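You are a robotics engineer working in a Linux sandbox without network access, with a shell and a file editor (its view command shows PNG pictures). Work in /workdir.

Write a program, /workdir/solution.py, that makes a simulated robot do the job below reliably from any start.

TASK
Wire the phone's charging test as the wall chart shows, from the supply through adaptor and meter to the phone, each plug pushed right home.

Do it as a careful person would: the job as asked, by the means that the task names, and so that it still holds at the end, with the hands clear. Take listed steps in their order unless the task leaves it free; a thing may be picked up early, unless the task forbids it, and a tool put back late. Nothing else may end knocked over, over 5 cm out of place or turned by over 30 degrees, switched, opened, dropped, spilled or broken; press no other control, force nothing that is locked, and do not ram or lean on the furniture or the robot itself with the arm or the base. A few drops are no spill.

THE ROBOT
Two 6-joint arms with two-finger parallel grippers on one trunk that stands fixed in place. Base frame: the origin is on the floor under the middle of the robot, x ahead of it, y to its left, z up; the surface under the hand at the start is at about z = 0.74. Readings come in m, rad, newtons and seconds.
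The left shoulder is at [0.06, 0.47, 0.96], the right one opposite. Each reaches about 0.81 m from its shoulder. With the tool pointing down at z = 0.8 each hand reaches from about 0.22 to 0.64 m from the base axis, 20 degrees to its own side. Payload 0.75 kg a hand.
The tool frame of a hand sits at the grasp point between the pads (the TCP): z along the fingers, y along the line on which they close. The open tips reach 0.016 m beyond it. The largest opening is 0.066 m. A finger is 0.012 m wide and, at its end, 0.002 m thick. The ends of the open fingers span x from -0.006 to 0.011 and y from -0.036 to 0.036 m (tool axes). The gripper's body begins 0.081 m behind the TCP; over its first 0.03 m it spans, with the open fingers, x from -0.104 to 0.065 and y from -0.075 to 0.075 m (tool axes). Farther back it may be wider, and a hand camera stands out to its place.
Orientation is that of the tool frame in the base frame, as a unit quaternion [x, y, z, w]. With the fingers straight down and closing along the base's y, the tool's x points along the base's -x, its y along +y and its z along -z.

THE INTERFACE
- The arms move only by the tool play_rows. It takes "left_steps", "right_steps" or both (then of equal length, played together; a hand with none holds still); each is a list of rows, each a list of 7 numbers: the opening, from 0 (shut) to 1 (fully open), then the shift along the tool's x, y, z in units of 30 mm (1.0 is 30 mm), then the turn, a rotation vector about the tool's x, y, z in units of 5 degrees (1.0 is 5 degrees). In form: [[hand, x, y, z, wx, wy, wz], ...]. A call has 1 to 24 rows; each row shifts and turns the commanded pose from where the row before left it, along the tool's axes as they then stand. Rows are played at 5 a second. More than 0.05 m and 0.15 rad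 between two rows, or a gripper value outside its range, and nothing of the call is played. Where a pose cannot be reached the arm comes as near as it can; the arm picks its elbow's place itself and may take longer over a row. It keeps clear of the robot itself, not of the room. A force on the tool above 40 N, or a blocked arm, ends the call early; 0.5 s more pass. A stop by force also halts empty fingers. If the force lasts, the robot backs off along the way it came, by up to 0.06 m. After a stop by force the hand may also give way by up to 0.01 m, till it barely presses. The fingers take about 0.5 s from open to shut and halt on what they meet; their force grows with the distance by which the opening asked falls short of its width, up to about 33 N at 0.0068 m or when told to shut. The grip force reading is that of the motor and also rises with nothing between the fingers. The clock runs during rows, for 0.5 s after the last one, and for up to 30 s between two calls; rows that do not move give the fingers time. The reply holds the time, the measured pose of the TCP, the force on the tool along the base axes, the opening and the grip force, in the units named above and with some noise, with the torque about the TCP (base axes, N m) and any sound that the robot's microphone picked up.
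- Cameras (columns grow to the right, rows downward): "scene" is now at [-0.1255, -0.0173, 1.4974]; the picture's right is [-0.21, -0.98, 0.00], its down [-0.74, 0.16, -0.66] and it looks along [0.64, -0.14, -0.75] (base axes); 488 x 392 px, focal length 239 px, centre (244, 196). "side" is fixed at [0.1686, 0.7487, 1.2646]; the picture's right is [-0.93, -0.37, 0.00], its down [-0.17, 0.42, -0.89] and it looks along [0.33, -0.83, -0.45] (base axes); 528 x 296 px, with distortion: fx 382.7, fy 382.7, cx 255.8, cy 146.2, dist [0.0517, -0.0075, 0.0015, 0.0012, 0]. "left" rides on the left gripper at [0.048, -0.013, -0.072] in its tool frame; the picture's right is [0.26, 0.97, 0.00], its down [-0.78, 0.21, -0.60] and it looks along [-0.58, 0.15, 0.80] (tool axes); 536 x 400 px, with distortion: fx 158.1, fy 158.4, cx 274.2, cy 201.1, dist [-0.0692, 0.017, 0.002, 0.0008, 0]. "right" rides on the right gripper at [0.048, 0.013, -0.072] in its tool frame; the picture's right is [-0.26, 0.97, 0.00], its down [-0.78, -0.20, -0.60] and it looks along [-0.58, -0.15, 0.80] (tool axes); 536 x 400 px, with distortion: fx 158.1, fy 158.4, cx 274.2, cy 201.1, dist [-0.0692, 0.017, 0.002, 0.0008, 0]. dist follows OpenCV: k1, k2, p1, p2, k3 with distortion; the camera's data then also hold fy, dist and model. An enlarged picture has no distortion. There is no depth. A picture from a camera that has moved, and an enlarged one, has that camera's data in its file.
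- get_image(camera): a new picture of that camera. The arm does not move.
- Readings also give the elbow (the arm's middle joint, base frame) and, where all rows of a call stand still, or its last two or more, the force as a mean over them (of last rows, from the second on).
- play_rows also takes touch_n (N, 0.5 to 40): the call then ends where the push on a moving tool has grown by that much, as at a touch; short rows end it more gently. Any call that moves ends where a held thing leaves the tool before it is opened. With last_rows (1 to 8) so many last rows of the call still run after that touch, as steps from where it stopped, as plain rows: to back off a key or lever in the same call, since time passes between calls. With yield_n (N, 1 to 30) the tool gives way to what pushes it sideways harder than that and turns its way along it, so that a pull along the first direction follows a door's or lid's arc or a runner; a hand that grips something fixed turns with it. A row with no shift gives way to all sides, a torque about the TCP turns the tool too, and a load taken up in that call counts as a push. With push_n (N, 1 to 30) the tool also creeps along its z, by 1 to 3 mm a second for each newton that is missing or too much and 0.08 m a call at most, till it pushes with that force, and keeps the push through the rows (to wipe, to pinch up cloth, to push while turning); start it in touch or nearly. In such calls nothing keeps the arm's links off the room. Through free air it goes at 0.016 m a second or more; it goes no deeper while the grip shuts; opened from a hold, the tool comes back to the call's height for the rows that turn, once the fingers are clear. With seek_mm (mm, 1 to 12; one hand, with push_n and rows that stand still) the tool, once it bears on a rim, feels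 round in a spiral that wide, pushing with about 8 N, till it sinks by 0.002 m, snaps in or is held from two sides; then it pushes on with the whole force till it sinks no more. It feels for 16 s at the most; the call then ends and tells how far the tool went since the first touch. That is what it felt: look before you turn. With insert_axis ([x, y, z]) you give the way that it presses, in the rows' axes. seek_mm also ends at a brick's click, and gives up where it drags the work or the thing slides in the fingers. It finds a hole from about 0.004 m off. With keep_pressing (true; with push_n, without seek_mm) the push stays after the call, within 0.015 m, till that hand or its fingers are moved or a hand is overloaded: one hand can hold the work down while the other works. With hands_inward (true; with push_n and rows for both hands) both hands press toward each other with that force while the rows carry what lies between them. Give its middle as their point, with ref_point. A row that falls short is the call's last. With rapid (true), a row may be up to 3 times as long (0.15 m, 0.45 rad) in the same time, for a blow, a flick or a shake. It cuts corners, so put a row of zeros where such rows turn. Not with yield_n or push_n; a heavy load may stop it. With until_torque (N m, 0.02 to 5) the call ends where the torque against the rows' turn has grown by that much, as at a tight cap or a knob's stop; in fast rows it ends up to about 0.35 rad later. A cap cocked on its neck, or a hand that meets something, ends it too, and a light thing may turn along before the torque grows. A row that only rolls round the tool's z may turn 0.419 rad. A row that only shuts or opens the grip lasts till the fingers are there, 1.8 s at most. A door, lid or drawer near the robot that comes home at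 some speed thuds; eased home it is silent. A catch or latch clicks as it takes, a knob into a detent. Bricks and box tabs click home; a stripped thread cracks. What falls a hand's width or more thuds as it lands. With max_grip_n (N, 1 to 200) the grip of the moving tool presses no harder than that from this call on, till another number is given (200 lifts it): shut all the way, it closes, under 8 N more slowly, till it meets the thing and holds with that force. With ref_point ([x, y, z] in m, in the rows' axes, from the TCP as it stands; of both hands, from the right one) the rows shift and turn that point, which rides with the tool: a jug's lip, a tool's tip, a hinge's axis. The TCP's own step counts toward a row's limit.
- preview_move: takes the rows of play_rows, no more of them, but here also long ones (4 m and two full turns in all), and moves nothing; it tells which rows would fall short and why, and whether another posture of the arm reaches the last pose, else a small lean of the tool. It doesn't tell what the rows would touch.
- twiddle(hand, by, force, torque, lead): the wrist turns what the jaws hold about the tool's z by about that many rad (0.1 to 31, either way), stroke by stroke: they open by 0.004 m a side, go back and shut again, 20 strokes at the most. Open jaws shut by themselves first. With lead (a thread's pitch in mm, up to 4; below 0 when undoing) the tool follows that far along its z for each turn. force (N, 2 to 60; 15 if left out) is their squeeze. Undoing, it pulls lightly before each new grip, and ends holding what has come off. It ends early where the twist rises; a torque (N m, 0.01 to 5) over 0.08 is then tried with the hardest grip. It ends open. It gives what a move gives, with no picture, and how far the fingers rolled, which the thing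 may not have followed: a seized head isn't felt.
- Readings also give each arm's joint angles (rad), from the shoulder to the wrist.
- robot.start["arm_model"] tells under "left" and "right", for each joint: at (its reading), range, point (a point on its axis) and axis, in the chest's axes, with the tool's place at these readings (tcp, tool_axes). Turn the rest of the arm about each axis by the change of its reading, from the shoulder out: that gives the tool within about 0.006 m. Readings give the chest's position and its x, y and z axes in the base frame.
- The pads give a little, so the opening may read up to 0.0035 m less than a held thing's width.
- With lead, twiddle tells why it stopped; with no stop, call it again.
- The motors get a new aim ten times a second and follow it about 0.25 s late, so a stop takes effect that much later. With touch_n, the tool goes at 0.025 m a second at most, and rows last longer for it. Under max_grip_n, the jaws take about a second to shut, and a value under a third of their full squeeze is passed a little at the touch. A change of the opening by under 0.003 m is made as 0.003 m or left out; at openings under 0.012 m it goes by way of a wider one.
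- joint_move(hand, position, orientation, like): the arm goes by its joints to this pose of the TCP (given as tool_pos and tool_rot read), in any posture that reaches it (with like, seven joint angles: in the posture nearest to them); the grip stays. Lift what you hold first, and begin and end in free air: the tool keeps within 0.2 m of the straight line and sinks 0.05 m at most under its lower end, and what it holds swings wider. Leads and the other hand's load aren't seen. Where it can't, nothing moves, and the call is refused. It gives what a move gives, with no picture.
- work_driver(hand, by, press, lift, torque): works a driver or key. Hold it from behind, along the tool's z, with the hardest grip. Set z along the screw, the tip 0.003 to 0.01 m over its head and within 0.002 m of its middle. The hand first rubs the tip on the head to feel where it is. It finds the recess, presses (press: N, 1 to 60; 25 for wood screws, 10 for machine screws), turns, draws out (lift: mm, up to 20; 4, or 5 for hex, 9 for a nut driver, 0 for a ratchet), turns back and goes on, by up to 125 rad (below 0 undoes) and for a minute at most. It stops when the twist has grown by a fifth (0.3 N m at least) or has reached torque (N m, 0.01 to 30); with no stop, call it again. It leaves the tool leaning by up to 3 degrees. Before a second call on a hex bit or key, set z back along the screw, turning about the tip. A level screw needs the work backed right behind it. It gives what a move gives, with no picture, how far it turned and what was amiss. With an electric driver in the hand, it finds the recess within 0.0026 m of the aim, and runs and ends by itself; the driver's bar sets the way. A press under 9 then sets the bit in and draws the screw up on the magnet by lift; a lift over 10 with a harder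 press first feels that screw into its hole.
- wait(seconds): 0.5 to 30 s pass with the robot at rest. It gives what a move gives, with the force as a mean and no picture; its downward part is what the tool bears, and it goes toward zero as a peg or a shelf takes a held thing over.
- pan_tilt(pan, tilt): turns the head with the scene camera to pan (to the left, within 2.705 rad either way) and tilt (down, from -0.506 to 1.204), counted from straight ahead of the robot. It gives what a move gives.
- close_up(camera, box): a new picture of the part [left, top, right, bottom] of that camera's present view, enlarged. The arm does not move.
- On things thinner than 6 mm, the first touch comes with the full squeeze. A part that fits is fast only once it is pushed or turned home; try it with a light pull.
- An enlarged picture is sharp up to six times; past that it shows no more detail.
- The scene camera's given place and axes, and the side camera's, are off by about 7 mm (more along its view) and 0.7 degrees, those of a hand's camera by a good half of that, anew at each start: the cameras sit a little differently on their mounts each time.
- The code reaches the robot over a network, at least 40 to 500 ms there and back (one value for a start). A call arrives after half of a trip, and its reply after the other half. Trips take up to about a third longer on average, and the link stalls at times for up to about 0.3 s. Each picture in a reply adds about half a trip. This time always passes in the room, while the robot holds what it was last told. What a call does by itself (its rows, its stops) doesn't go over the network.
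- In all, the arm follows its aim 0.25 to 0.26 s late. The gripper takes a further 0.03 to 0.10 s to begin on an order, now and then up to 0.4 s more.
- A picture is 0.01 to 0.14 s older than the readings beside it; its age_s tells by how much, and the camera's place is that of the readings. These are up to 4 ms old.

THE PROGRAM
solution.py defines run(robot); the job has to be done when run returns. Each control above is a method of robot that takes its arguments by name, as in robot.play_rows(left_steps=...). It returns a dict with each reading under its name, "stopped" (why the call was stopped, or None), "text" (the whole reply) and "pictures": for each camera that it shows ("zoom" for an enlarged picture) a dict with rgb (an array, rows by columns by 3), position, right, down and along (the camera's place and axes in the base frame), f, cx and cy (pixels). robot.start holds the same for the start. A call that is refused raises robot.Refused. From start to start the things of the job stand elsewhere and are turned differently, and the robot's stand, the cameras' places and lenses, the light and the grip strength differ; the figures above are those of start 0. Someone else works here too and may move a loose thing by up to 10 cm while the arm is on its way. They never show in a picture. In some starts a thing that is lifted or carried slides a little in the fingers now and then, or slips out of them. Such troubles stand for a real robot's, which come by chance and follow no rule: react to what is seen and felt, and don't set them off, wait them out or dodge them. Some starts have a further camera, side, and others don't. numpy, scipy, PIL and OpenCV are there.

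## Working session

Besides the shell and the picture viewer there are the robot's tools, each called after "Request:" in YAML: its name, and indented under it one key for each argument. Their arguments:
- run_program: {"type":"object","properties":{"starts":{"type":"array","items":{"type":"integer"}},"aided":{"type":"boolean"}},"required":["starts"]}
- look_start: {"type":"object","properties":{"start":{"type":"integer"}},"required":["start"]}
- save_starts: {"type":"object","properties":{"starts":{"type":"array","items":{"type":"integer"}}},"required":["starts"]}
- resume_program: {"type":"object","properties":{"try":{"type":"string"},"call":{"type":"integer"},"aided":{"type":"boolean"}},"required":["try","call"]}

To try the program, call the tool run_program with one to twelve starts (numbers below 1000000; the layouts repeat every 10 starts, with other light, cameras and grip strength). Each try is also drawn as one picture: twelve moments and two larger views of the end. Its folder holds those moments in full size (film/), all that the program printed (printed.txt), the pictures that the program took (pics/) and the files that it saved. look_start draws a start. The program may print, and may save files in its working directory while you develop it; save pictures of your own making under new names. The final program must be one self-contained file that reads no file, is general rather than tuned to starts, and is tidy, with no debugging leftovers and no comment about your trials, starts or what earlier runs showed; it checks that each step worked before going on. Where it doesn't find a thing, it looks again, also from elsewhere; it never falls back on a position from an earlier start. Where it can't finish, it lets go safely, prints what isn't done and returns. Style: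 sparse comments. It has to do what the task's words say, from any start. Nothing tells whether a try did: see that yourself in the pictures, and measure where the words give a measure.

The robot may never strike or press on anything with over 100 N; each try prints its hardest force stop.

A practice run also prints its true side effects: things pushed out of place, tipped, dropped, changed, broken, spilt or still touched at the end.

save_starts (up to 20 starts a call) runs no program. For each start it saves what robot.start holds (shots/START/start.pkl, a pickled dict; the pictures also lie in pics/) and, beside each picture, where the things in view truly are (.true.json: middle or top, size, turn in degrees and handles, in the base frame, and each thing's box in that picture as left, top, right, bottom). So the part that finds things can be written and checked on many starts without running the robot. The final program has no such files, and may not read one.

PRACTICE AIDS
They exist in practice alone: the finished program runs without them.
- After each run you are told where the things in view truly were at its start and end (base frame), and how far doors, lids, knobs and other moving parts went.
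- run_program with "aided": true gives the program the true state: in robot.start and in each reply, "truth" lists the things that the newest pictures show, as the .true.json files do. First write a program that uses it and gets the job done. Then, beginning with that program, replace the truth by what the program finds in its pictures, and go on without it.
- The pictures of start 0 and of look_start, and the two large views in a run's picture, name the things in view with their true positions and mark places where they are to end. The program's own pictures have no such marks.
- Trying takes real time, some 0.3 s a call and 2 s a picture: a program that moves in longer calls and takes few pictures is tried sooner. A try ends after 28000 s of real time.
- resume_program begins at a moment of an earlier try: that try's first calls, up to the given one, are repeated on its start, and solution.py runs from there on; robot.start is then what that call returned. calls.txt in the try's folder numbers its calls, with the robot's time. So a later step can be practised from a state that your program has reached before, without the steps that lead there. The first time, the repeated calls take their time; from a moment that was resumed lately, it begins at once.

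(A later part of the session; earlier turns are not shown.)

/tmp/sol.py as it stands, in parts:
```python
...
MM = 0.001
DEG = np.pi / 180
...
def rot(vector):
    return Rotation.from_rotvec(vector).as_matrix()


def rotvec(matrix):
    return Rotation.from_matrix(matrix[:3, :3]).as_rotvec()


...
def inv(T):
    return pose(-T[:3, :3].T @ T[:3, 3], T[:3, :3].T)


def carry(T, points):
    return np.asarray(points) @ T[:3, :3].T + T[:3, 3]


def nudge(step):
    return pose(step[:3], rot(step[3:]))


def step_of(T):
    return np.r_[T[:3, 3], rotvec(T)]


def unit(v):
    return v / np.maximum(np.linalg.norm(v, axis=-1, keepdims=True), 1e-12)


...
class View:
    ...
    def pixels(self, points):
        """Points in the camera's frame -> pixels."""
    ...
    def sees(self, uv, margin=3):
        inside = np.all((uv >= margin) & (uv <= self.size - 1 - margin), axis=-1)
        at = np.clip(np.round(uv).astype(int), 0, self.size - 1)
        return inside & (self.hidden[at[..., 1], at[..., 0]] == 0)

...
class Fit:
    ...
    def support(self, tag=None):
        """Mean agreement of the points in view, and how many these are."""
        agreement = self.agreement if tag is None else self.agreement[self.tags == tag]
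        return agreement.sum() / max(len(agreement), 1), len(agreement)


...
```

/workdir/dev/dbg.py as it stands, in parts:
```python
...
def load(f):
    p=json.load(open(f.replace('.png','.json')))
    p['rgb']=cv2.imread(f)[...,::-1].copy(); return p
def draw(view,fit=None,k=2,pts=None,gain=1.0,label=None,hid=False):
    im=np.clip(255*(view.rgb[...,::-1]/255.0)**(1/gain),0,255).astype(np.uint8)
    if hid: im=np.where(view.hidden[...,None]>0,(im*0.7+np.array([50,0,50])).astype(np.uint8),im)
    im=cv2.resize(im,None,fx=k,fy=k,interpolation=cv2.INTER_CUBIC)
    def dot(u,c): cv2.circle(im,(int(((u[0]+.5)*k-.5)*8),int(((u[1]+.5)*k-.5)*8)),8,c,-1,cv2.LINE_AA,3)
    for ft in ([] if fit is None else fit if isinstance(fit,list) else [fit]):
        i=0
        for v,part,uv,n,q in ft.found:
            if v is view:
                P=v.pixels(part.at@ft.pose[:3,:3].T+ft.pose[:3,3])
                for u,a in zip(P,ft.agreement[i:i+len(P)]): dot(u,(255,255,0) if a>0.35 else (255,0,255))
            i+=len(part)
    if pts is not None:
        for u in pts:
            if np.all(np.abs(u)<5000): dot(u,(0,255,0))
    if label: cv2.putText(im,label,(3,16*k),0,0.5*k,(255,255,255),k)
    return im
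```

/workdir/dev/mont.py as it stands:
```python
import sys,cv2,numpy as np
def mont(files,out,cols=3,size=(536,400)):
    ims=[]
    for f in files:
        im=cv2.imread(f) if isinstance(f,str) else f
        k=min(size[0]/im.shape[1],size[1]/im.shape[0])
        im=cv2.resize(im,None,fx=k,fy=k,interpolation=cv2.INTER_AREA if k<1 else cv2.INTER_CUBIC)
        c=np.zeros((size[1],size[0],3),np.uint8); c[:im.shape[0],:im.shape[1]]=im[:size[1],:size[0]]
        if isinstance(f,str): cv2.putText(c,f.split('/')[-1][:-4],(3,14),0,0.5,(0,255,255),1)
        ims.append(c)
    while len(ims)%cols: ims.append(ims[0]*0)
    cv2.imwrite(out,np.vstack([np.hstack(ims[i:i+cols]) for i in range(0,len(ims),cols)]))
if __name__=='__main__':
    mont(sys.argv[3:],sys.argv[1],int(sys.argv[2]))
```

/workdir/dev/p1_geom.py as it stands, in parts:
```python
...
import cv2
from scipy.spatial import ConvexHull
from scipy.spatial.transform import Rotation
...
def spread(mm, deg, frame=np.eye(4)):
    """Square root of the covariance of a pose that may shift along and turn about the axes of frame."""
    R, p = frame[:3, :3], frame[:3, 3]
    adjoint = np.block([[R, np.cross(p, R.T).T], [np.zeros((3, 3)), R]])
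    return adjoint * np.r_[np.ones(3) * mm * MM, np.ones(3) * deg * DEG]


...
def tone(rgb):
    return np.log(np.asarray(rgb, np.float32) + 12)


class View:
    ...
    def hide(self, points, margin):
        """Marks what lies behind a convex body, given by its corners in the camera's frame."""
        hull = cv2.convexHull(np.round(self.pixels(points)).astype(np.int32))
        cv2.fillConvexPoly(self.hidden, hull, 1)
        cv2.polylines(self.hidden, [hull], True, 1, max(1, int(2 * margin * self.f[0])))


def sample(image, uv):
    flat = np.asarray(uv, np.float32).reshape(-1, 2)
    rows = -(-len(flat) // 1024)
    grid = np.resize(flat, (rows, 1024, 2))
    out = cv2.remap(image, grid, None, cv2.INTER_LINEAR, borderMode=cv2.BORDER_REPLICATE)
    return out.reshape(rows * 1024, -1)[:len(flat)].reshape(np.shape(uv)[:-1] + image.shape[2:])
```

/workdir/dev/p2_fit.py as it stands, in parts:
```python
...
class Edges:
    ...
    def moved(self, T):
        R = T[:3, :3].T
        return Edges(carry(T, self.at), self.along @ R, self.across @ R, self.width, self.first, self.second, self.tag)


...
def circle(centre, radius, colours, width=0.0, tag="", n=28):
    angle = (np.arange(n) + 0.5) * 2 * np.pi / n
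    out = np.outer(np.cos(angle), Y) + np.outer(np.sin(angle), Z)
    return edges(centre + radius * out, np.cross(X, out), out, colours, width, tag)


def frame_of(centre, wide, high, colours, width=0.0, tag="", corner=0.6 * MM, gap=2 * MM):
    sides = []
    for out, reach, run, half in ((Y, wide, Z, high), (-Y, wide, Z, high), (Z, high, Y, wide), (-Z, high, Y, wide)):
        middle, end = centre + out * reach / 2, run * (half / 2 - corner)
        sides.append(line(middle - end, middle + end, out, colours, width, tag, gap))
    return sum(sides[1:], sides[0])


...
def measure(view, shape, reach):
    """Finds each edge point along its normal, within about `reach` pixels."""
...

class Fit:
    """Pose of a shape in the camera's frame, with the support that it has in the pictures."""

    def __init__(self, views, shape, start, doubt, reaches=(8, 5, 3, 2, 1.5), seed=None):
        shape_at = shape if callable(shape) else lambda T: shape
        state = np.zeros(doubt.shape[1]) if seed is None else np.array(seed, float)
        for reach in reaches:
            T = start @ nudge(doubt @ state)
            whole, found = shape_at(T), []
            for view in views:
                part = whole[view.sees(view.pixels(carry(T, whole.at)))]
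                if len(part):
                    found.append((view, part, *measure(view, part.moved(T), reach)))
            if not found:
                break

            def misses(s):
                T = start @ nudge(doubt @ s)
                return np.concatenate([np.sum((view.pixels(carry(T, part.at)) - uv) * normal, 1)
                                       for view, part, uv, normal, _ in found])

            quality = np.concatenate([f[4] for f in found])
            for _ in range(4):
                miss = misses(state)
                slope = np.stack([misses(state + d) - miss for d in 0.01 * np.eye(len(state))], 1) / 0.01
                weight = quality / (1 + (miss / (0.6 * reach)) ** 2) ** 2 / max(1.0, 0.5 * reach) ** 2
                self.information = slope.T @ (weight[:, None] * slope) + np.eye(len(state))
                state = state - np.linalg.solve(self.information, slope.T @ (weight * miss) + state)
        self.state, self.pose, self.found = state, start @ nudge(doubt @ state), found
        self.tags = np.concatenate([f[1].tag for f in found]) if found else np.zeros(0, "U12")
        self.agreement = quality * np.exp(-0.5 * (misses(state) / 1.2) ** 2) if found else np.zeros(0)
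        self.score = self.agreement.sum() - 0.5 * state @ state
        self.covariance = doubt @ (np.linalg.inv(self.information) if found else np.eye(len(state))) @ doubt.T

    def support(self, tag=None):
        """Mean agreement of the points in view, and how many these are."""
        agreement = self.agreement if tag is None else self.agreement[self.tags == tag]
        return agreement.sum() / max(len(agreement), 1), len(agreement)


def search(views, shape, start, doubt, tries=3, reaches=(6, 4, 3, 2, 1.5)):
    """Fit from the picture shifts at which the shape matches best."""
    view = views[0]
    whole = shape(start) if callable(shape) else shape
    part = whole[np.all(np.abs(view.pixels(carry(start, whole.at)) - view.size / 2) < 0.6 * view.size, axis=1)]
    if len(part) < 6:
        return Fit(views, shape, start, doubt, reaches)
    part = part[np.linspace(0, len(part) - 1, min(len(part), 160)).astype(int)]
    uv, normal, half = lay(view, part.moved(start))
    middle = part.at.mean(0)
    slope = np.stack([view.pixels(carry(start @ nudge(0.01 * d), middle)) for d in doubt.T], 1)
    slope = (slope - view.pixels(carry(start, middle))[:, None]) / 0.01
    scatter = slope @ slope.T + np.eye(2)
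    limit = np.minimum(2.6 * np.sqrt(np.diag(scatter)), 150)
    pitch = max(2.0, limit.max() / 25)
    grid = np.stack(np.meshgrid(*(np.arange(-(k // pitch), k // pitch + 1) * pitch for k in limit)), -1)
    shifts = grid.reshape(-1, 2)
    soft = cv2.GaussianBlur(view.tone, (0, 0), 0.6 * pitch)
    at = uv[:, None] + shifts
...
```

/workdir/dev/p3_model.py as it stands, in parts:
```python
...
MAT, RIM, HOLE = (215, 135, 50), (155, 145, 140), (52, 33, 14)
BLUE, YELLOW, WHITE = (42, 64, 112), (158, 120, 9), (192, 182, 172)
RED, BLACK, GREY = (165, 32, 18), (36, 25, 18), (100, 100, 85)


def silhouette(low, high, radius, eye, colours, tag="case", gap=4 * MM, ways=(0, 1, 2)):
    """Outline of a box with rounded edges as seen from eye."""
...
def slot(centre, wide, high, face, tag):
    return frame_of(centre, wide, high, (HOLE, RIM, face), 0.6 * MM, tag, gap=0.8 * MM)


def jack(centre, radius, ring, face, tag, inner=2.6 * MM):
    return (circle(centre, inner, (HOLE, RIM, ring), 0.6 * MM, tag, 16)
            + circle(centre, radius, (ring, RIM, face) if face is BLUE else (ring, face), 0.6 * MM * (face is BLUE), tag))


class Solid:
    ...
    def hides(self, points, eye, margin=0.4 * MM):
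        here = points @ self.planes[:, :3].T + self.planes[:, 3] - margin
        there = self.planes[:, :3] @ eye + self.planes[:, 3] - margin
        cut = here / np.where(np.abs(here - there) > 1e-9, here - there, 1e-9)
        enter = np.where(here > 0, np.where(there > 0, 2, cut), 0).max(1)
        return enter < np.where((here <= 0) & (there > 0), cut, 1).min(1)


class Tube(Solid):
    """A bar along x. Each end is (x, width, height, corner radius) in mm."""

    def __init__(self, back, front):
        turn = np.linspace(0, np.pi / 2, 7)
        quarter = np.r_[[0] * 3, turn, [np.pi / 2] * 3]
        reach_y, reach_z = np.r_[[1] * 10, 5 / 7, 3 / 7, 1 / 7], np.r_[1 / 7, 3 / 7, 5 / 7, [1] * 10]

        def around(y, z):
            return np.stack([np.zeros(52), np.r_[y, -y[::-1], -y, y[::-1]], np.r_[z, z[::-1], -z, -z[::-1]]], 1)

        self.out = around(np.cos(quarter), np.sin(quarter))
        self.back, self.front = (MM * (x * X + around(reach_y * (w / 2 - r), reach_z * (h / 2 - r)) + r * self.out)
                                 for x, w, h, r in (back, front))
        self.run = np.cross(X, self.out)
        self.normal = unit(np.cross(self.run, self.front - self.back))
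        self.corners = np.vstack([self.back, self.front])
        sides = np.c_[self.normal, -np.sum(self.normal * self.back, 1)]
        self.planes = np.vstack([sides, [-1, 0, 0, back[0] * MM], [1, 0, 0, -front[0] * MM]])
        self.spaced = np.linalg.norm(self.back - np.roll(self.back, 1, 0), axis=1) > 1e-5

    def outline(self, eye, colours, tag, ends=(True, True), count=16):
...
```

View /workdir/pics/m1.png

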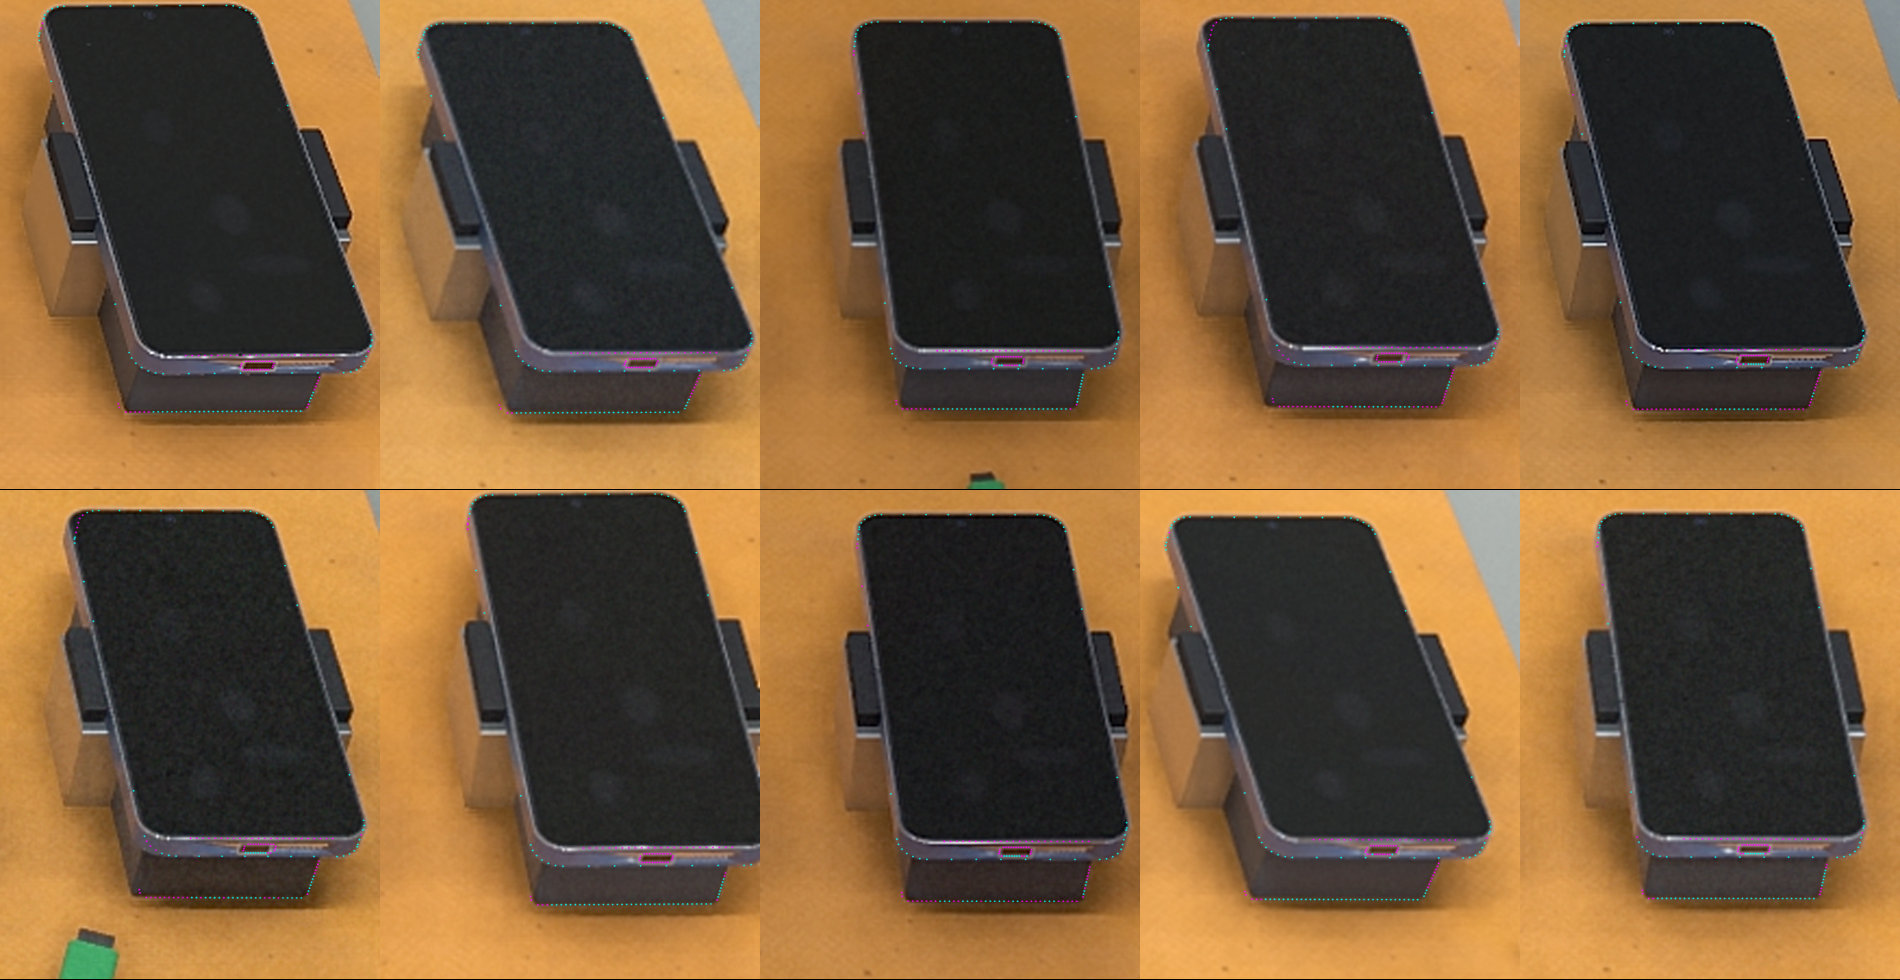

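```bash
cd /workdir; cp dev/p3_model.py dev/old_p3.txt; cp dev/p2_fit.py dev/old_p2.txt
python3 - <<'E'
s=open('dev/p2_fit.py').read()
a=s.index('class Fit:'); b=s.index('    def support')
s=s[:a]+'''class Fit:
    """Pose of a thing in the camera's frame, with the support that it has in the pictures.
    The columns of `doubt` are the ways in which pose and (from the seventh row on) size may be off."""

    def __init__(self, views, thing, start, doubt, reaches=(8, 5, 3, 2, 1.5), seed=None):
        def placed(state, part):
            step = doubt @ state
            return carry(start @ nudge(step[:6]), part.at + thing.stretch(part, step[6:]))

        def misses(state):
            return np.concatenate([np.sum((view.pixels(placed(state, part)) - uv) * normal, 1)
                                   for view, part, uv, normal, _ in found])

        state = np.zeros(doubt.shape[1]) if seed is None else np.array(seed, float)
        for reach in reaches:
            T = start @ nudge((doubt @ state)[:6])
            whole, found = thing.edges(T), []
            for view in views:
                part = whole[view.sees(view.pixels(placed(state, whole)))]
                if len(part):
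                    seen = part.moved(T)
                    seen.at = placed(state, part)
                    found.append((view, part, *measure(view, seen, reach)))
            if not found:
                break
            quality = np.concatenate([f[4] for f in found])
            for _ in range(4):
                miss = misses(state)
                slope = np.stack([misses(state + d) - miss for d in 0.01 * np.eye(len(state))], 1) / 0.01
                weight = quality / (1 + (miss / (0.6 * reach)) ** 2) ** 2 / max(1.0, 0.5 * reach) ** 2
                information = slope.T @ (weight[:, None] * slope) + np.eye(len(state))
                state = state - np.linalg.solve(information, slope.T @ (weight * miss) + state)
        step = doubt @ state
        self.state, self.pose, self.size = state, start @ nudge(step[:6]), step[6:]
        self.drawn = [(f[0], placed(state, f[1])) for f in found]  #dbg
        self.tags = np.concatenate([f[1].tag for f in found]) if found else np.zeros(0, "U12")
        self.agreement = quality * np.exp(-0.5 * (misses(state) / 1.2) ** 2) if found else np.zeros(0)
        self.score = self.agreement.sum() - 0.5 * state @ state
        self.doubt = doubt @ np.linalg.cholesky(np.linalg.inv(information)) if found else doubt

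'''+s[b:]
s=s.replace('def search(views, shape, start','def search(views, thing, start').replace('whole = shape(start) if callable(shape) else shape','whole = thing.edges(start)').replace('Fit(views, shape,','Fit(views, thing,').replace('start @ nudge(0.01 * d), middle)','start @ nudge(0.01 * d[:6]), middle)')
open('dev/p2_fit.py','w').write(s)
s=open('dev/p3_model.py').read()
s+='''

class Thing:
    def stretch(self, part, size):
        return 0


class Box(Thing):
    """A device. Its frame stands on the table under the middle of its front, x pointing into it."""

    def __init__(self, name, size, radius, colour, foot, sockets, marks=()):
        self.name, self.radius, self.colour, self.foot = name, radius * MM, colour, foot
        self.low, self.high = MM * np.array([0, -size[1] / 2, 1]), MM * np.array([size[0], size[1] / 2, size[2]])
        self.sockets = {label: np.array([0, y * MM, SOCKET_HEIGHT]) for label, (y, _) in sockets.items()}
        marks = [draw(self.sockets[label], colour, label) for label, (_, draw) in sockets.items()] + list(marks)
        self.marks = sum(marks[1:], marks[0])
        self.size_doubt = np.zeros((0, 0))

    def edges(self, T):
        case = silhouette(self.low, self.high, self.radius, inv(T)[:3, 3], (self.colour, MAT), gap=3 * MM)
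        foot = case[case.at[:, 2] < 5 * MM]
        foot = edges(foot.at, foot.along, foot.across, (self.colour, self.foot), tag="foot")
        return case[case.at[:, 2] >= 5 * MM] + foot + self.marks


class Phone(Thing):
    """The phone on its stand, in a frame like a Box's. Its width, its length and the stand's width are fitted."""

    name, FRAME, GLASS = "phone", (80, 80, 105), (38, 38, 38)

    def __init__(self):
        self.low, self.high = MM * np.array([0, -48, 0]), MM * np.array([160, 48, 50])
        self.sockets = {"IN": SOCKET_HEIGHT * Z}
        self.width, self.length, self.stand = 74 * MM, 158 * MM, 60.5 * MM
        self.size_doubt = MM * np.array([[2, 0, 0], [0, 3, 0], [2, 0, 0.7]])

    def edges(self, T):
        eye = inv(T)[:3, 3]
        upright = pose((0.5 * MM + self.length / 2) * X, np.array([Z, Y, -X]).T)
        plan = self.width / MM, self.length / MM, 9.0
        slab, slab_eye = Tube((38.2, *plan), (46.0, *plan), 6), carry(inv(upright), eye)
        case = slab.outline(slab_eye, None, "case", count=4)
        case = case[case.tag == "case"].moved(upright)
        stand = silhouette((14.9 * MM, -self.stand / 2, 0.3 * MM), (0.12, self.stand / 2, 0.036), 1.2 * MM, eye,
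                           ((38, 32, 36), (80, 42, 14)), "stand", 1.5 * MM)
        stand = stand[(stand.at[:, 0] < 0.019) & ~slab.hides(carry(inv(upright), stand.at), slab_eye, 2 * MM)]
        glass = line(MM * np.array([0.9, -24, 46.4]), MM * np.array([0.9, 24, 46.4]), X,
                     (self.FRAME, RIM, self.GLASS), 0.6 * MM, "glass")
        return (case[np.abs(case.at[:, 0] - 0.073) > 0.033] + stand + glass
                + narrow_slot(self.sockets["IN"], self.FRAME, "IN"))

    def stretch(self, part, size):
        x, y = part.at[:, 0], part.at[:, 1]
        case, stand = part.tag == "case", part.tag == "stand"
        return (np.outer(np.clip(y / 0.025, -1, 1) * (case * size[0] + stand * size[2]) / 2, Y)
                + np.outer(case * (x > 0.1) * size[1], X))


def wide_slot(centre, face, tag):
    return slot(centre, 13.8 * MM, 6.25 * MM, face, tag)


def narrow_slot(centre, face, tag):
    return slot(centre, 10.15 * MM, 4.2 * MM, face, tag)


def make_devices():
    def jack_of(ring, radius):
        return lambda centre, face, tag: jack(centre, radius * MM, ring, face, tag)

    knobs = [circle(MM * np.array([0, y, 78.4]), 11.27 * MM, (BLACK, WHITE), tag="knob") for y in (-28, 28)]
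    volts = frame_of(122.2 * MM * Z, 103.4 * MM, 45.2 * MM, (BLACK, WHITE), 0, "display", 2 * MM, 4 * MM)
    reading = frame_of(70.3 * MM * Z, 68.2 * MM, 20.8 * MM, (GREY, BLACK, YELLOW), MM, "display", 2 * MM)
    return [Box("supply", (200, 126.2, 155), 4.3, WHITE, (60, 34, 12),
                {"-": (25, jack_of(BLACK, 8.13)), "+": (-25, jack_of(RED, 8.13))}, knobs + [volts]),
            Box("adaptor", (89.2, 159, 76.8), 4.6, BLUE, (90, 52, 18),
                {"-": (51.8, jack_of(BLACK, 8.63)), "+": (5, jack_of(RED, 8.63)), "OUT": (-49.8, wide_slot)}),
            Box("meter", (68.4, 114.2, 95.9), 4.85, YELLOW, (60, 34, 12),
                {"IN": (29.7, narrow_slot), "OUT": (-29.7, wide_slot)}, [reading]),
            Phone()]


class Plug(Thing):
    """Its frame lies in the middle of the body's front, x along the pin."""

    def __init__(self, kind, width, height, length, pin):
        self.kind, self.width, self.height, self.length = kind, width * MM, height * MM, length * MM
        self.pin = pin[0] * MM
        self.body = Tube((-length, width, height, 2.7), (0, width, height, 2.7))
        self.sleeve = Tube((-length - 9.5, 4.6, 4.6, 2.3), (-length, 6.8, 6.8, 3.4))
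        self.cord = Tube((-length - 35, 16, 16, 8), (-length - 9, 4, 4, 2))
        self.metal = Tube((0, *pin[1:]), pin)
        self.screen = None

    def edges(self, T):
        eye = inv(T)[:3, 3]
        body = self.body.outline(eye, None, "body", count=20)
        sleeve = self.sleeve.outline(eye, None, "sleeve", (False, False), 10)
        whole = (body[~self.sleeve.hides(body.at, eye) & ~self.cord.hides(body.at, eye)]
                 + sleeve[~self.body.hides(sleeve.at, eye)])
        return whole[~self.screen(carry(T, whole.at))] if self.screen else whole


TEST = Plug("test", 11, 11, 28, (16, 4, 4, 2))
WIDE = Plug("wide", 17, 9, 24, (9, 12, 4.5, 0.3))
NARROW = Plug("narrow", 12.7, 8.2, 23, (7, 8.6, 2.8, 0.3))


class Fingers(Thing):
    """The finger tips in the tool's frame."""

    TIP = np.array([[8.7, 0, 16.9], [8.7, 1.8, 16.9], [-1.2, 0, 16.5], [-1.2, 1.8, 16.5]])
    ROOT = np.array([[15.9, 3.6, -20], [15.9, 18.5, -20], [-14.1, 3.6, -20], [-14.1, 18.5, -20]])
    KNUCKLE = np.array([[x, y, z] for x, y, z in ((17, 8, -24), (19, 30, -22), (20, 40, -30), (22, 42, -55), (22, 6, -55),
                                                  (-22, 6, -55), (-22, 42, -55), (-18, 40, -28))])

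    def __init__(self, opening):
        def both(points):
            return [(MM * points + opening / 2 * Y) * (1, side, 1) for side in (1, -1)]

        self.corners = both(np.vstack([self.TIP, self.ROOT]))
        self.bodies = both(np.vstack([self.TIP, self.TIP + 1.6 * (self.ROOT - self.TIP)])) + both(self.KNUCKLE)

    def edges(self, T):
        eye, parts, colours = inv(T)[:3, 3], [], ((50, 35, 28), MAT)
        for side, (back_in, back_out, front_in, _, _, root_out, root_in, _) in zip((1, -1), self.corners):
            parts.append(line(back_out, (back_out + 3 * root_out) / 4, side * Y, colours, gap=MM))
            parts.append(line(back_in, back_out, Z, colours, gap=0.5 * MM))
            if side * (eye[1] - back_in[1]) < 6 * MM:
                parts += [line(back_in, front_in, Z, colours, gap=MM), line(front_in, root_in, -X, colours, gap=MM)]
        return sum(parts[1:], parts[0])
'''
s=s.replace("RED, BLACK, GREY = (165, 32, 18), (36, 25, 18), (100, 100, 85)\n","RED, BLACK, GREY = (165, 32, 18), (36, 25, 18), (100, 100, 85)\nTABLE, SOCKET_HEIGHT = 0.74, 42.4 * MM\n")
s=s.replace("inner=2.6 * MM","inner=2.75 * MM")
s=s.replace('''    def __init__(self, back, front):
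        turn = np.linspace(0, np.pi / 2, 7)
        quarter = np.r_[[0] * 3, turn, [np.pi / 2] * 3]
        reach_y, reach_z = np.r_[[1] * 10, 5 / 7, 3 / 7, 1 / 7], np.r_[1 / 7, 3 / 7, 5 / 7, [1] * 10]

        def around(y, z):
            return np.stack([np.zeros(52), np.r_''','''    def __init__(self, back, front, flats=3):
        quarter = np.r_[np.zeros(flats), np.linspace(0, np.pi / 2, 7), np.full(flats, np.pi / 2)]
        reach_z = np.minimum((np.arange(len(quarter)) + 0.5) / (flats + 0.5), 1)
        reach_y = reach_z[::-1]

        def around(y, z):
            return np.stack([np.zeros(4 * len(y)), np.r_''')
open('dev/p3_model.py','w').write(s)
E
cat > dev/p4_arm.py <<'E'


# ---------------------------------------------------------------- the arms

class Setback(Exception):
    """A step has not worked."""


def tool_axes(pitch, yaw=0.0):
    """Fingers down, then leaning forward by pitch and turned by yaw."""
    return rot(yaw * Z) @ rot(-pitch * Y) @ np.diag([-1.0, 1.0, -1.0])


def shifted(T, shift):
    return pose(T[:3, 3] + shift, T[:3, :3])


class Arm:
    """Moves in joint space and allows for the sag and the friction of each joint."""

    JOINTS = [0, 1, 3, 4, 5, 6]
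    FRICTION = np.array([3.5, 14, 7, 5, 5, 5]) / 1000
    STIFFNESS = np.array([60, 120, 200, 14, 35, 10.0])
    FULL = 0.066

    def __init__(self, robot, side):
        self.robot, self.side, self.sign = robot, side, 1 if side == "left" else -1
        model, chest = robot.start["arm_model"][side], np.array(robot.start["chest position"])
        self.zero, self.limits = np.array(model["at"])[self.JOINTS], np.array(model["range"])[self.JOINTS]
        self.points, self.axes = np.array(model["point"])[self.JOINTS] + chest, unit(np.array(model["axis"])[self.JOINTS])
        self.tool = pose(model["tcp"] + chest, Rotation.from_matrix(np.array(model["tool_axes"]).T).as_matrix())
        self.sag = np.array([0, -16, -5, 0, 0, 0]) / 1000
        self.q = self.aim = np.array(robot.start[side + "_joint angles"])[self.JOINTS]
        self.command, self.way = self.forward(self.q)[0], np.zeros(6)
        self.opening = self.gap = robot.start[side + "_opening"]
        self.rest = self.solve(pose((0.25, 0.55 * self.sign, 1.1), tool_axes(0)), (-0.4, -0.5, 2, 0, 1.6, -0.4))
        self.heard = ""

    def forward(self, q):
        """Tool pose and Jacobian."""
        R, p, points, axes = np.eye(3), np.zeros(3), [], []
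        for turn, axis, point in zip(rot(self.axes * (q - self.zero)[:, None]), self.axes, self.points):
            points.append(R @ point + p)
            axes.append(R @ axis)
            R, p = R @ turn, p + R @ (point - turn @ point)
        T = pose(p, R) @ self.tool
        return T, np.vstack([np.cross(axes, T[:3, 3] - points).T, np.transpose(axes)])

    def solve(self, goal, q, strict=True):
        """Joint angles near q for a tool pose; None if it is out of reach."""
        q = np.array(q, float)
        for _ in range(60):
            T, J = self.forward(q)
            miss = np.r_[goal[:3, 3] - T[:3, 3], rotvec(goal @ inv(T))]
            if np.abs(miss).max() < 2e-6:
                return q
            step = np.linalg.solve(J.T @ J + 1e-6 * np.eye(6), J.T @ miss)
            q = np.clip(q + step * min(1, 0.4 / np.abs(step).max()), *(self.limits + (0.03, -0.03)).T)
        return None if strict and np.abs(miss).max() > 5e-4 else q

    def postures(self, goal):
        """The joint angles for a tool pose with the wrist bent either way."""
        wrist = goal[:3, 3] - 0.2 * goal[:3, 2] - self.points[1]
        if np.linalg.norm(wrist) > 0.602:
            return []
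        turn = -self.sign * np.arctan2(wrist[1], wrist[0])
        for seed in ((turn, 0.5, 1.7, 0, 1, 0), (turn, 0.5, 1.7, 0, -0.5, 0), (turn, 0.5, 1.7, 0, 1, 2),
                     (turn, 0.5, 1.7, 0, 1, -2)):
            q = self.solve(goal, seed)
            if q is not None:
                other = q.copy()
                other[[3, 5]] -= np.pi * np.where(q[[3, 5]] > 0, 1, -1)
                other[4] = -q[4]
                return [k for k in (q, self.solve(goal, other)) if k is not None]
        return []

    @property
    def pose(self):
        return self.forward(self.q)[0]

    def take(self, reply, expected=None):
        """The encoders are coarse: within one of their steps the expected angles are believed."""
        q = np.array(reply[self.side + "_joint angles"])[self.JOINTS]
        self.q = q if expected is None else np.clip(expected, q - 0.0011, q + 0.0011)
        self.aim = self.solve(self.command, self.q, strict=False)
        self.gap, self.force = reply[self.side + "_opening"], np.array(reply[self.side + "_wrist_force"])
        self.heard += reply["text"]

    def jump(self, q):
        """The robot's own joint move, which also makes the commanded pose known again."""
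        self.command = self.forward(q)[0]
        self.take(self.robot.joint_move(hand=self.side, position=self.command[:3, 3].tolist(),
                                        orientation=Rotation.from_matrix(self.command[:3, :3]).as_quat().tolist(),
                                        like=np.insert(q, 2, 0).tolist()))
        self.way = np.zeros(6)

    def play(self, aims, expected=None, **options):
        """Sends joint aims as rows. Returns whether they ran through."""
        poses, last = [], self.aim
        for aim in aims:
            a, b = self.forward(last)[0], self.forward(aim)[0]
            step = step_of(inv(a) @ b)
            count = int(max(np.linalg.norm(step[:3]) / 0.04, np.linalg.norm(step[3:]) / 0.12)) + 1
            poses += [self.forward(last + (aim - last) * (k + 1) / count)[0] for k in range(count)]
            last = aim
        for first in range(0, len(poses), 24):
            rows, before = [], self.command
            for T in poses[first:first + 24]:
                step = step_of(inv(self.command) @ T)
                rows.append([min(self.opening / self.FULL, 1.0), *(step[:3] / 0.03).tolist(), *(step[3:] / (5 * DEG)).tolist()])
                self.command = T
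            reply = self.robot.play_rows(**{self.side + "_steps": rows}, **options)
            if reply["stopped"]:
                note("STOP", reply["stopped"])  #dbg
                self.take(reply)
                self.command, self.aim, self.way = self.forward(self.q + self.sag)[0], self.q + self.sag, np.zeros(6)
                return False
            self.take(reply, expected)
        return True

    def follow(self, postures, pace=0.025):
        """Goes through the postures, `pace` m a row, and eases into the last."""
        aims, q, way = [], self.q, self.way
        for number, goal in enumerate(postures, 1):
            change = goal - q
            way = np.where(np.abs(change) > 0.0003, np.sign(change), way)
            length = np.linalg.norm(self.forward(goal)[0][:3, 3] - self.forward(q)[0][:3, 3])
            count = int(max(length / pace, np.abs(change).max() / (5 * pace))) + 1
            shares = np.arange(1, count + 1) / count
            if number == len(postures) and length > 3 * MM:
                shares = np.sin(np.pi / 2 * np.arange(1, count + 3) / (count + 2.6)) / np.sin(np.pi / 2 * (count + 2) / (count + 2.6))
            aims += [q + change * share + self.sag + way * self.FRICTION for share in shares]
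            q = goal
        if not self.play(aims, q):
            raise Setback("the %s hand met something" % self.side)
        self.way = way
        if np.abs(self.q - q).max() < 0.1:
            self.sag = np.clip(self.aim - self.q - way * self.FRICTION, -0.045, 0.02)

    def posture_for(self, goal, near=None):
        q = self.solve(goal, self.q if near is None else near)
        if q is None:
            raise Setback("out of the %s hand's reach" % self.side)
        return q

    def line(self, *goals):
        """Postures along straight lines through the goals."""
        postures, T, q = [], self.pose, self.q
        for goal in goals:
            shift, turn = goal[:3, 3] - T[:3, 3], rotvec(goal @ inv(T))
            count = int(np.linalg.norm(shift) / 0.03) + 1
            for share in np.arange(1, count + 1) / count:
                q = self.posture_for(pose(T[:3, 3] + share * shift, rot(share * turn) @ T[:3, :3]), q)
                postures.append(q)
            T = goal
        return postures

    def go(self, *goals, pace=0.02):
        self.follow(self.line(*goals), pace)

    def arrive(self, goal, direction, pace=0.006):
        """Reaches goal with every joint last moving as it does when the tool goes on in this direction."""
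        q = self.posture_for(goal)
        rate = np.linalg.solve(self.forward(q)[1], np.r_[direction, 0, 0, 0])
        way = np.sign(rate)
        if np.all(way * (q - self.q) > np.where(way == self.way, 0, 2 * self.FRICTION)):
            self.follow([q], pace)
        else:
            self.follow([q - way * np.maximum(np.abs(rate) * 8 * MM, 1.5 * self.FRICTION), q], pace)

    def grip(self, opening):
        self.opening = opening
        self.play([self.aim] * 4, self.q)
E
python3 - <<'E'
import sys; sys.path.insert(0,'/workdir/dev')
from dbg import *
globals().update(parts(1,2,3,4))
L=pickle.load(open('/workdir/runs/009_start14/log.pkl','rb'))
class R: start=L[0][2]
for s in ('left','right'):
    a=Arm(R,s); print(a.axes[0],a.limits.T,a.rest, a.pose[:3,3],R.start[s+'_tool_pos'])
    t=time.time(); print(a.postures(pose((0.45,0.3*a.sign,0.79),tool_axes(0.7))),time.time()-t)
E
```

```text
[ 0.  0. -1.] [[-3.0543 -1.8151  0.0349 -3.0543 -1.8326 -3.0543]
 [ 3.0543  1.2217  3.1067  3.0543  2.1991  3.0543]] [-0.3988 -0.4951  1.907  -0.0004  1.7306 -0.3997] [0.3326 0.1167 1.0047] [0.3326, 0.1168, 1.0046]
[array([ 0.5774,  0.4162,  2.2554, -1.9352,  0.3855,  2.4229]), array([ 0.5772,  0.4162,  2.256 ,  1.2049, -0.3856, -0.7172])] 0.0020782947540283203
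[0. 0. 1.] [[-3.0543 -1.8151  0.0349 -3.0543 -1.8326 -3.0543]
 [ 3.0543  1.2217  3.1067  3.0543  2.1991  3.0543]] [-0.3991 -0.4954  1.9074 -0.0002  1.7304 -0.4   ] [ 0.3767 -0.1787  1.0106] [0.3763, -0.1787, 1.0104]
[array([ 0.5772,  0.4165,  2.2553, -1.9362,  0.3854,  2.4239]), array([ 0.577 ,  0.4164,  2.2556,  1.2048, -0.3855, -0.7174])] 0.0019893646240234375
```

```bash
cd /workdir; cat > dev/p5_see.py <<'E'


# ---------------------------------------------------------------- looking

PAINTS = {"mat": [MAT, (115, 66, 22), (62, 35, 12)], "black": [(42, 42, 44), (30, 25, 22)],
          "red": [(185, 42, 38), (105, 22, 18)], "white": [(215, 215, 215), (135, 130, 125)],
          "green": [(38, 140, 68), (18, 65, 30)], "blue": [(55, 100, 180), BLUE], "yellow": [(220, 185, 30), YELLOW],
          "bench": [(45, 120, 95), (22, 62, 48)]}
HUES = np.array([[0.2, 0.2, 0.2], [1, -1, 0], [0, 1, -1]], np.float32)


def paint_share(view, paint):
    """For each pixel, how surely it has this colour; the mat sets the white balance."""
    hues, mat = view.tone @ HUES.T, tone(MAT) @ HUES.T
    on_mat = np.all(np.abs(hues - mat) < (0.6, 0.22, 0.4), -1)
    if on_mat.mean() > 0.03:
        hues = hues + (mat - np.percentile(hues[on_mat], 50, axis=0)).astype(np.float32)
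    near = {name: sum(np.exp(-np.sum((hues - tone(shade) @ HUES.T) ** 2, -1) / 0.1) for shade in shades)
            for name, shades in PAINTS.items()}
    return near[paint] / (sum(near.values()) + 1e-3) * (view.hidden == 0)


class Camera:
    def __init__(self, robot, name, arm=None):
        self.robot, self.name, self.arm = robot, name, arm
        self.wide = View(robot.start["pictures"][name])
        self.mount = inv(arm.pose) @ self.wide.pose if arm else self.wide.pose

    @property
    def pose(self):
        return self.arm.pose @ self.mount if self.arm else self.mount

    def zoom(self, point, half):
        """An enlarged view round a point; `half` is the tangent of half its width."""
        size = self.wide.size
        extent = np.minimum(half * self.wide.f[0] * size / size[0], size / 2)
        middle = np.clip(self.wide.pixels(carry(inv(self.pose), point)), extent, size - extent)
        reply = self.robot.close_up(camera=self.name, box=np.r_[middle - extent, middle + extent].tolist())
        view = View(reply["pictures"]["zoom"])
        view.pose = self.pose
        return view

    def hide_fingers(self, view):
        for body in Fingers(self.arm.gap).bodies:
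            view.hide(carry(inv(self.mount), body), 0.006)
        return view


def plug_stencil(plug, yaw, cell):
    """Weights that sum to about 1.3 over a plug seen from above and to far less over a cord or a patch."""
    grid = np.arange(-24, 25) * cell
    x, y = np.moveaxis(np.stack(np.meshgrid(grid, grid, indexing="ij"), -1) @ rot(yaw * Z)[:2, :2], -1, 0)
    ahead, aside = np.abs(x) - plug.length / 2, np.abs(y) - plug.width / 2
    outside = np.maximum(ahead, aside)
    zones = ((1, outside < 0),
             (-1, (outside > 5 * MM) & (outside < 10 * MM) & ((x > -plug.length / 2) | (np.abs(y) > 7 * MM))),
             (0.3, (x < 0) & (ahead > 3 * MM) & (ahead < 13 * MM) & (np.abs(y) < 2.3 * MM)),
             (-0.3, (x > 0) & (ahead > 5 * MM) & (ahead < 13 * MM) & (np.abs(y) < 3 * MM)))
    return sum(weight * zone / zone.sum() for weight, zone in zones).astype(np.float32)


def plug_guesses(view, colour, plug, middle, reach, count=4):
    """Poses on the table, within reach of middle, at which something of the plug's colour and shape lies."""
    cell, height = 1.4 * MM, TABLE + plug.height / 2
    grid = np.arange(-reach - 0.03, reach + 0.03, cell)
    places = np.stack(np.meshgrid(middle[0] + grid, middle[1] + grid, [height], indexing="ij"), -1)[:, :, 0]
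    uv = view.pixels(carry(inv(view.pose), places))
    share = (sample(paint_share(view, colour), uv) * view.sees(uv, 1)).astype(np.float32)
    yaws = np.arange(-180, 180, 12) * DEG
    scores = np.array([cv2.filter2D(share, -1, plug_stencil(plug, yaw, cell)) for yaw in yaws])
    best = scores.max(0)
    peaks = np.argwhere((best >= cv2.dilate(best, np.ones((13, 13), np.uint8))) & (best > 0.55))
    guesses = []
    for i, j in sorted(peaks, key=lambda k: -best[tuple(k)])[:count]:
        centre = pose(places[i, j], rot(yaws[scores[:, i, j].argmax()] * Z))
        guesses.append((best[i, j], centre @ pose(plug.length / 2 * X)))
    return guesses


def find_device(view, device, guess, doubt, tries=5, reaches=(6, 4, 3, 2, 1.5)):
    sized = block_diag(doubt, device.size_doubt)
    return search([view], device, inv(view.pose) @ guess, sized, tries, reaches)
E
sed -i 's/^from scipy.spatial import ConvexHull/from scipy.linalg import block_diag\nfrom scipy.spatial import ConvexHull/' dev/p1_geom.py
python3 - <<'E'
s=open('/workdir/dev/dbg.py').read()
a=s.index('        i=0\n'); b=s.index('    if pts is not None')
s=s[:a]+'''        i=0
        for v,at in ft.drawn:
            if v is view:
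                for u,a in zip(v.pixels(at),ft.agreement[i:i+len(at)]): dot(u,(255,255,0) if a>0.35 else (255,0,255))
            i+=len(at)
'''+s[b:]
open('/workdir/dev/dbg.py','w').write(s)
E
cat > dev/t1.py <<'E'
from dbg import *
globals().update(parts(1,2,3,4,5))
ims=[]
for s in range(10):
    fs=sorted(glob.glob(f'runs/003_start{s}/pics/*zoom.png')); v=View(load(fs[3]))
    tr=json.load(open(glob.glob(f'shots/{s}/pics/*scene.true.json')[0])); tr=tr if isinstance(tr,list) else tr[list(tr)[0]]
    fits=[]
    for c,kinds in (('black',[TEST]),('red',[TEST]),('white',[WIDE,NARROW]),('green',[WIDE,NARROW])):
        t=time.time()
        for sc,G in plug_guesses(v,c,kinds[-1],(0.35,0),0.45):
            out=[]
            for k in kinds:
                T=inv(v.pose)@G
                f=Fit([v],k,T,spread((3,3,1),(3,3,8),pose(-k.length/2*X)),(4,3,2,1.5,1.2)); out.append(f)
            f=max(out,key=lambda f:f.support()[0]); fits.append(f); W=v.pose@f.pose
            print(s,c,'%.2f'%sc,W[:3,3],'%.0f'%(np.arctan2(W[1,0],W[0,0])/DEG),[round(f.support()[0],2) for f in out],'%.1fs'%(time.time()-t))
    if s<1: print(v.f,[(x['name'],x.get('centre'),x.get('yaw')) for x in tr])
    ims.append(draw(v,fits,2))
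mont(ims[:6],'pics/m1.png',2,(976,784))
E
python3 dev/t1.py
```

```text
0 black 1.05 [ 0.5114 -0.303   0.7453] 77 [np.float64(0.66)] 0.8s
0 black 0.98 [ 0.3489 -0.4355  0.7456] -180 [np.float64(0.46)] 0.9s
0 black 0.96 [ 0.5091 -0.3624  0.7453] -87 [np.float64(0.67)] 0.9s
0 black 0.93 [ 0.6873 -0.379   0.7453] 10 [np.float64(0.48)] 0.9s
0 red 0.99 [ 0.4061 -0.0518  0.7445] -21 [np.float64(0.9)] 0.8s
0 red 0.95 [0.4372 0.0243 0.7444] -16 [np.float64(0.94)] 0.8s
0 red 0.94 [0.4093 0.0317 0.7468] 165 [np.float64(0.97)] 0.8s
0 white 1.26 [ 0.4661 -0.0788  0.7438] -16 [np.float64(0.82), np.float64(0.74)] 0.8s
0 white 1.23 [ 0.4412 -0.1554  0.744 ] -17 [np.float64(0.54), np.float64(0.83)] 0.8s
0 white 1.04 [ 0.5458 -0.1437  0.7437] 81 [np.float64(0.75), np.float64(0.68)] 0.9s
0 white 1.01 [ 0.5453 -0.2185  0.7443] -84 [np.float64(0.63), np.float64(0.48)] 0.9s
0 green 0.77 [ 0.3861 -0.2116  0.7436] 7 [np.float64(0.93), np.float64(0.76)] 0.8s
0 green 0.62 [ 0.3986 -0.2916  0.7438] 5 [np.float64(0.61), np.float64(0.88)] 0.9sTraceback (most recent call last):
  File "/workdir/dev/t1.py", line 17, in <module>
    if s<1: print(v.f,[(x['name'],x.get('centre'),x.get('yaw')) for x in tr])
                                                                         ^^
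TypeError: 'float' object is not iterable
```

View /workdir/pics/m1.png

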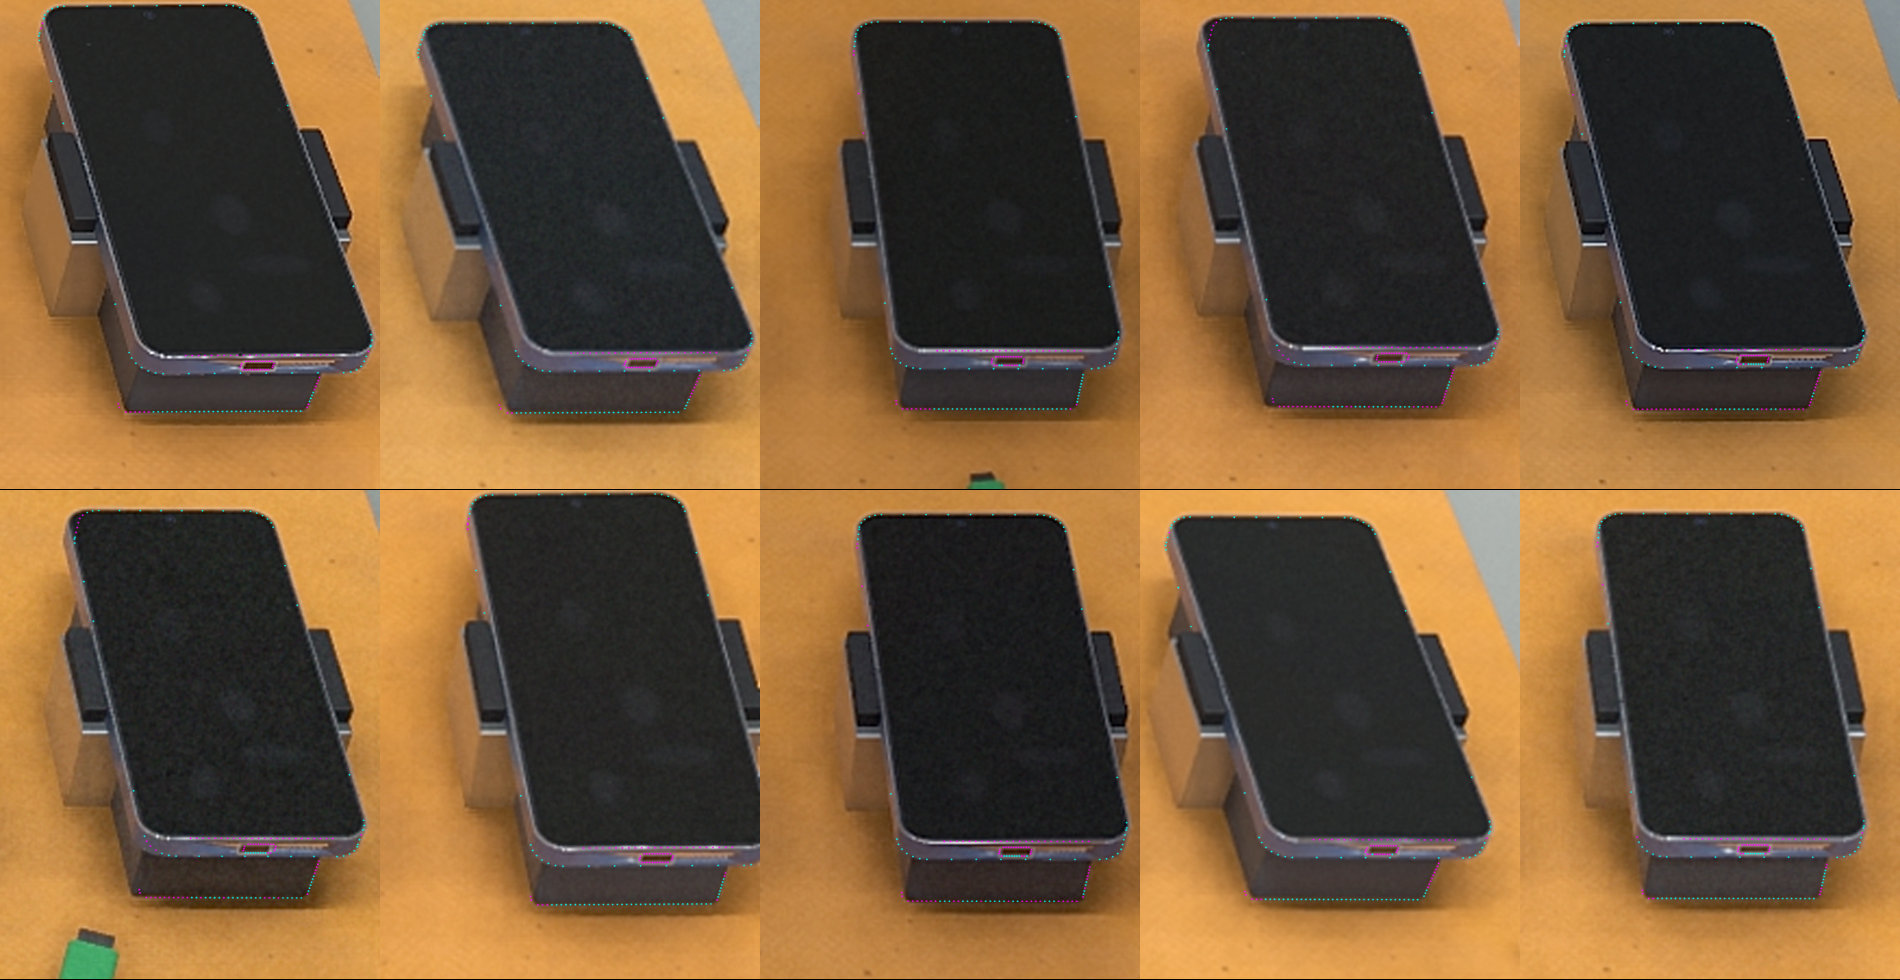

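```bash
cd /workdir; python3 - <<'E'
import sys; sys.path.insert(0,'dev')
from dbg import *
globals().update(parts(1,2,3,4,5))
ims=[]
for s in (0,2,4,7,8,9):
    fs=sorted(glob.glob(f'runs/003_start{s}/pics/*zoom.png')); v=View(load(fs[3]))
    o=sum(paint_share(v,c)[...,None]*np.array(k) for c,k in (('black',(255,0,0)),('red',(0,0,255)),('white',(255,255,255)),('green',(0,255,0))))
    ims+=[v.rgb[...,::-1].copy(),o.astype(np.uint8)]
print(v.f)
mont(ims,'pics/m1.png',4,(488,392))
tr=json.load(open(glob.glob(f'shots/0/pics/*scene.true.json')[0])); print(str(tr)[:600])
E
```

```text
[527.9 527.9]
{'time_s': 0.0, 'things': [{'name': 'black lead', 'centre': [0.261, 0.118, 0.744], 'corners': [[0.202, 0.122, 0.743], [0.225, 0.061, 0.747], [0.35, 0.116, 0.745], [0.325, 0.197, 0.745]], 'top_z': 0.747, 'box': [157, 241, 200, 278]}, {'name': 'black test plug', 'centre': [0.349, 0.213, 0.745], 'size': [0.011, 0.011, 0.044], 'yaw': -56.0, 'tilt': 90, 'foot_top_z': [0.74, 0.751], 'box': [149, 242, 158, 252]}, {'name': 'black test plug', 'centre': [0.375, 0.131, 0.745], 'size': [0.011, 0.011, 0.044], 'yaw': -60.0, 'tilt': 90, 'foot_top_z': [0.74, 0.751], 'box': [173, 231, 181, 241]}, {'name': 'red
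```

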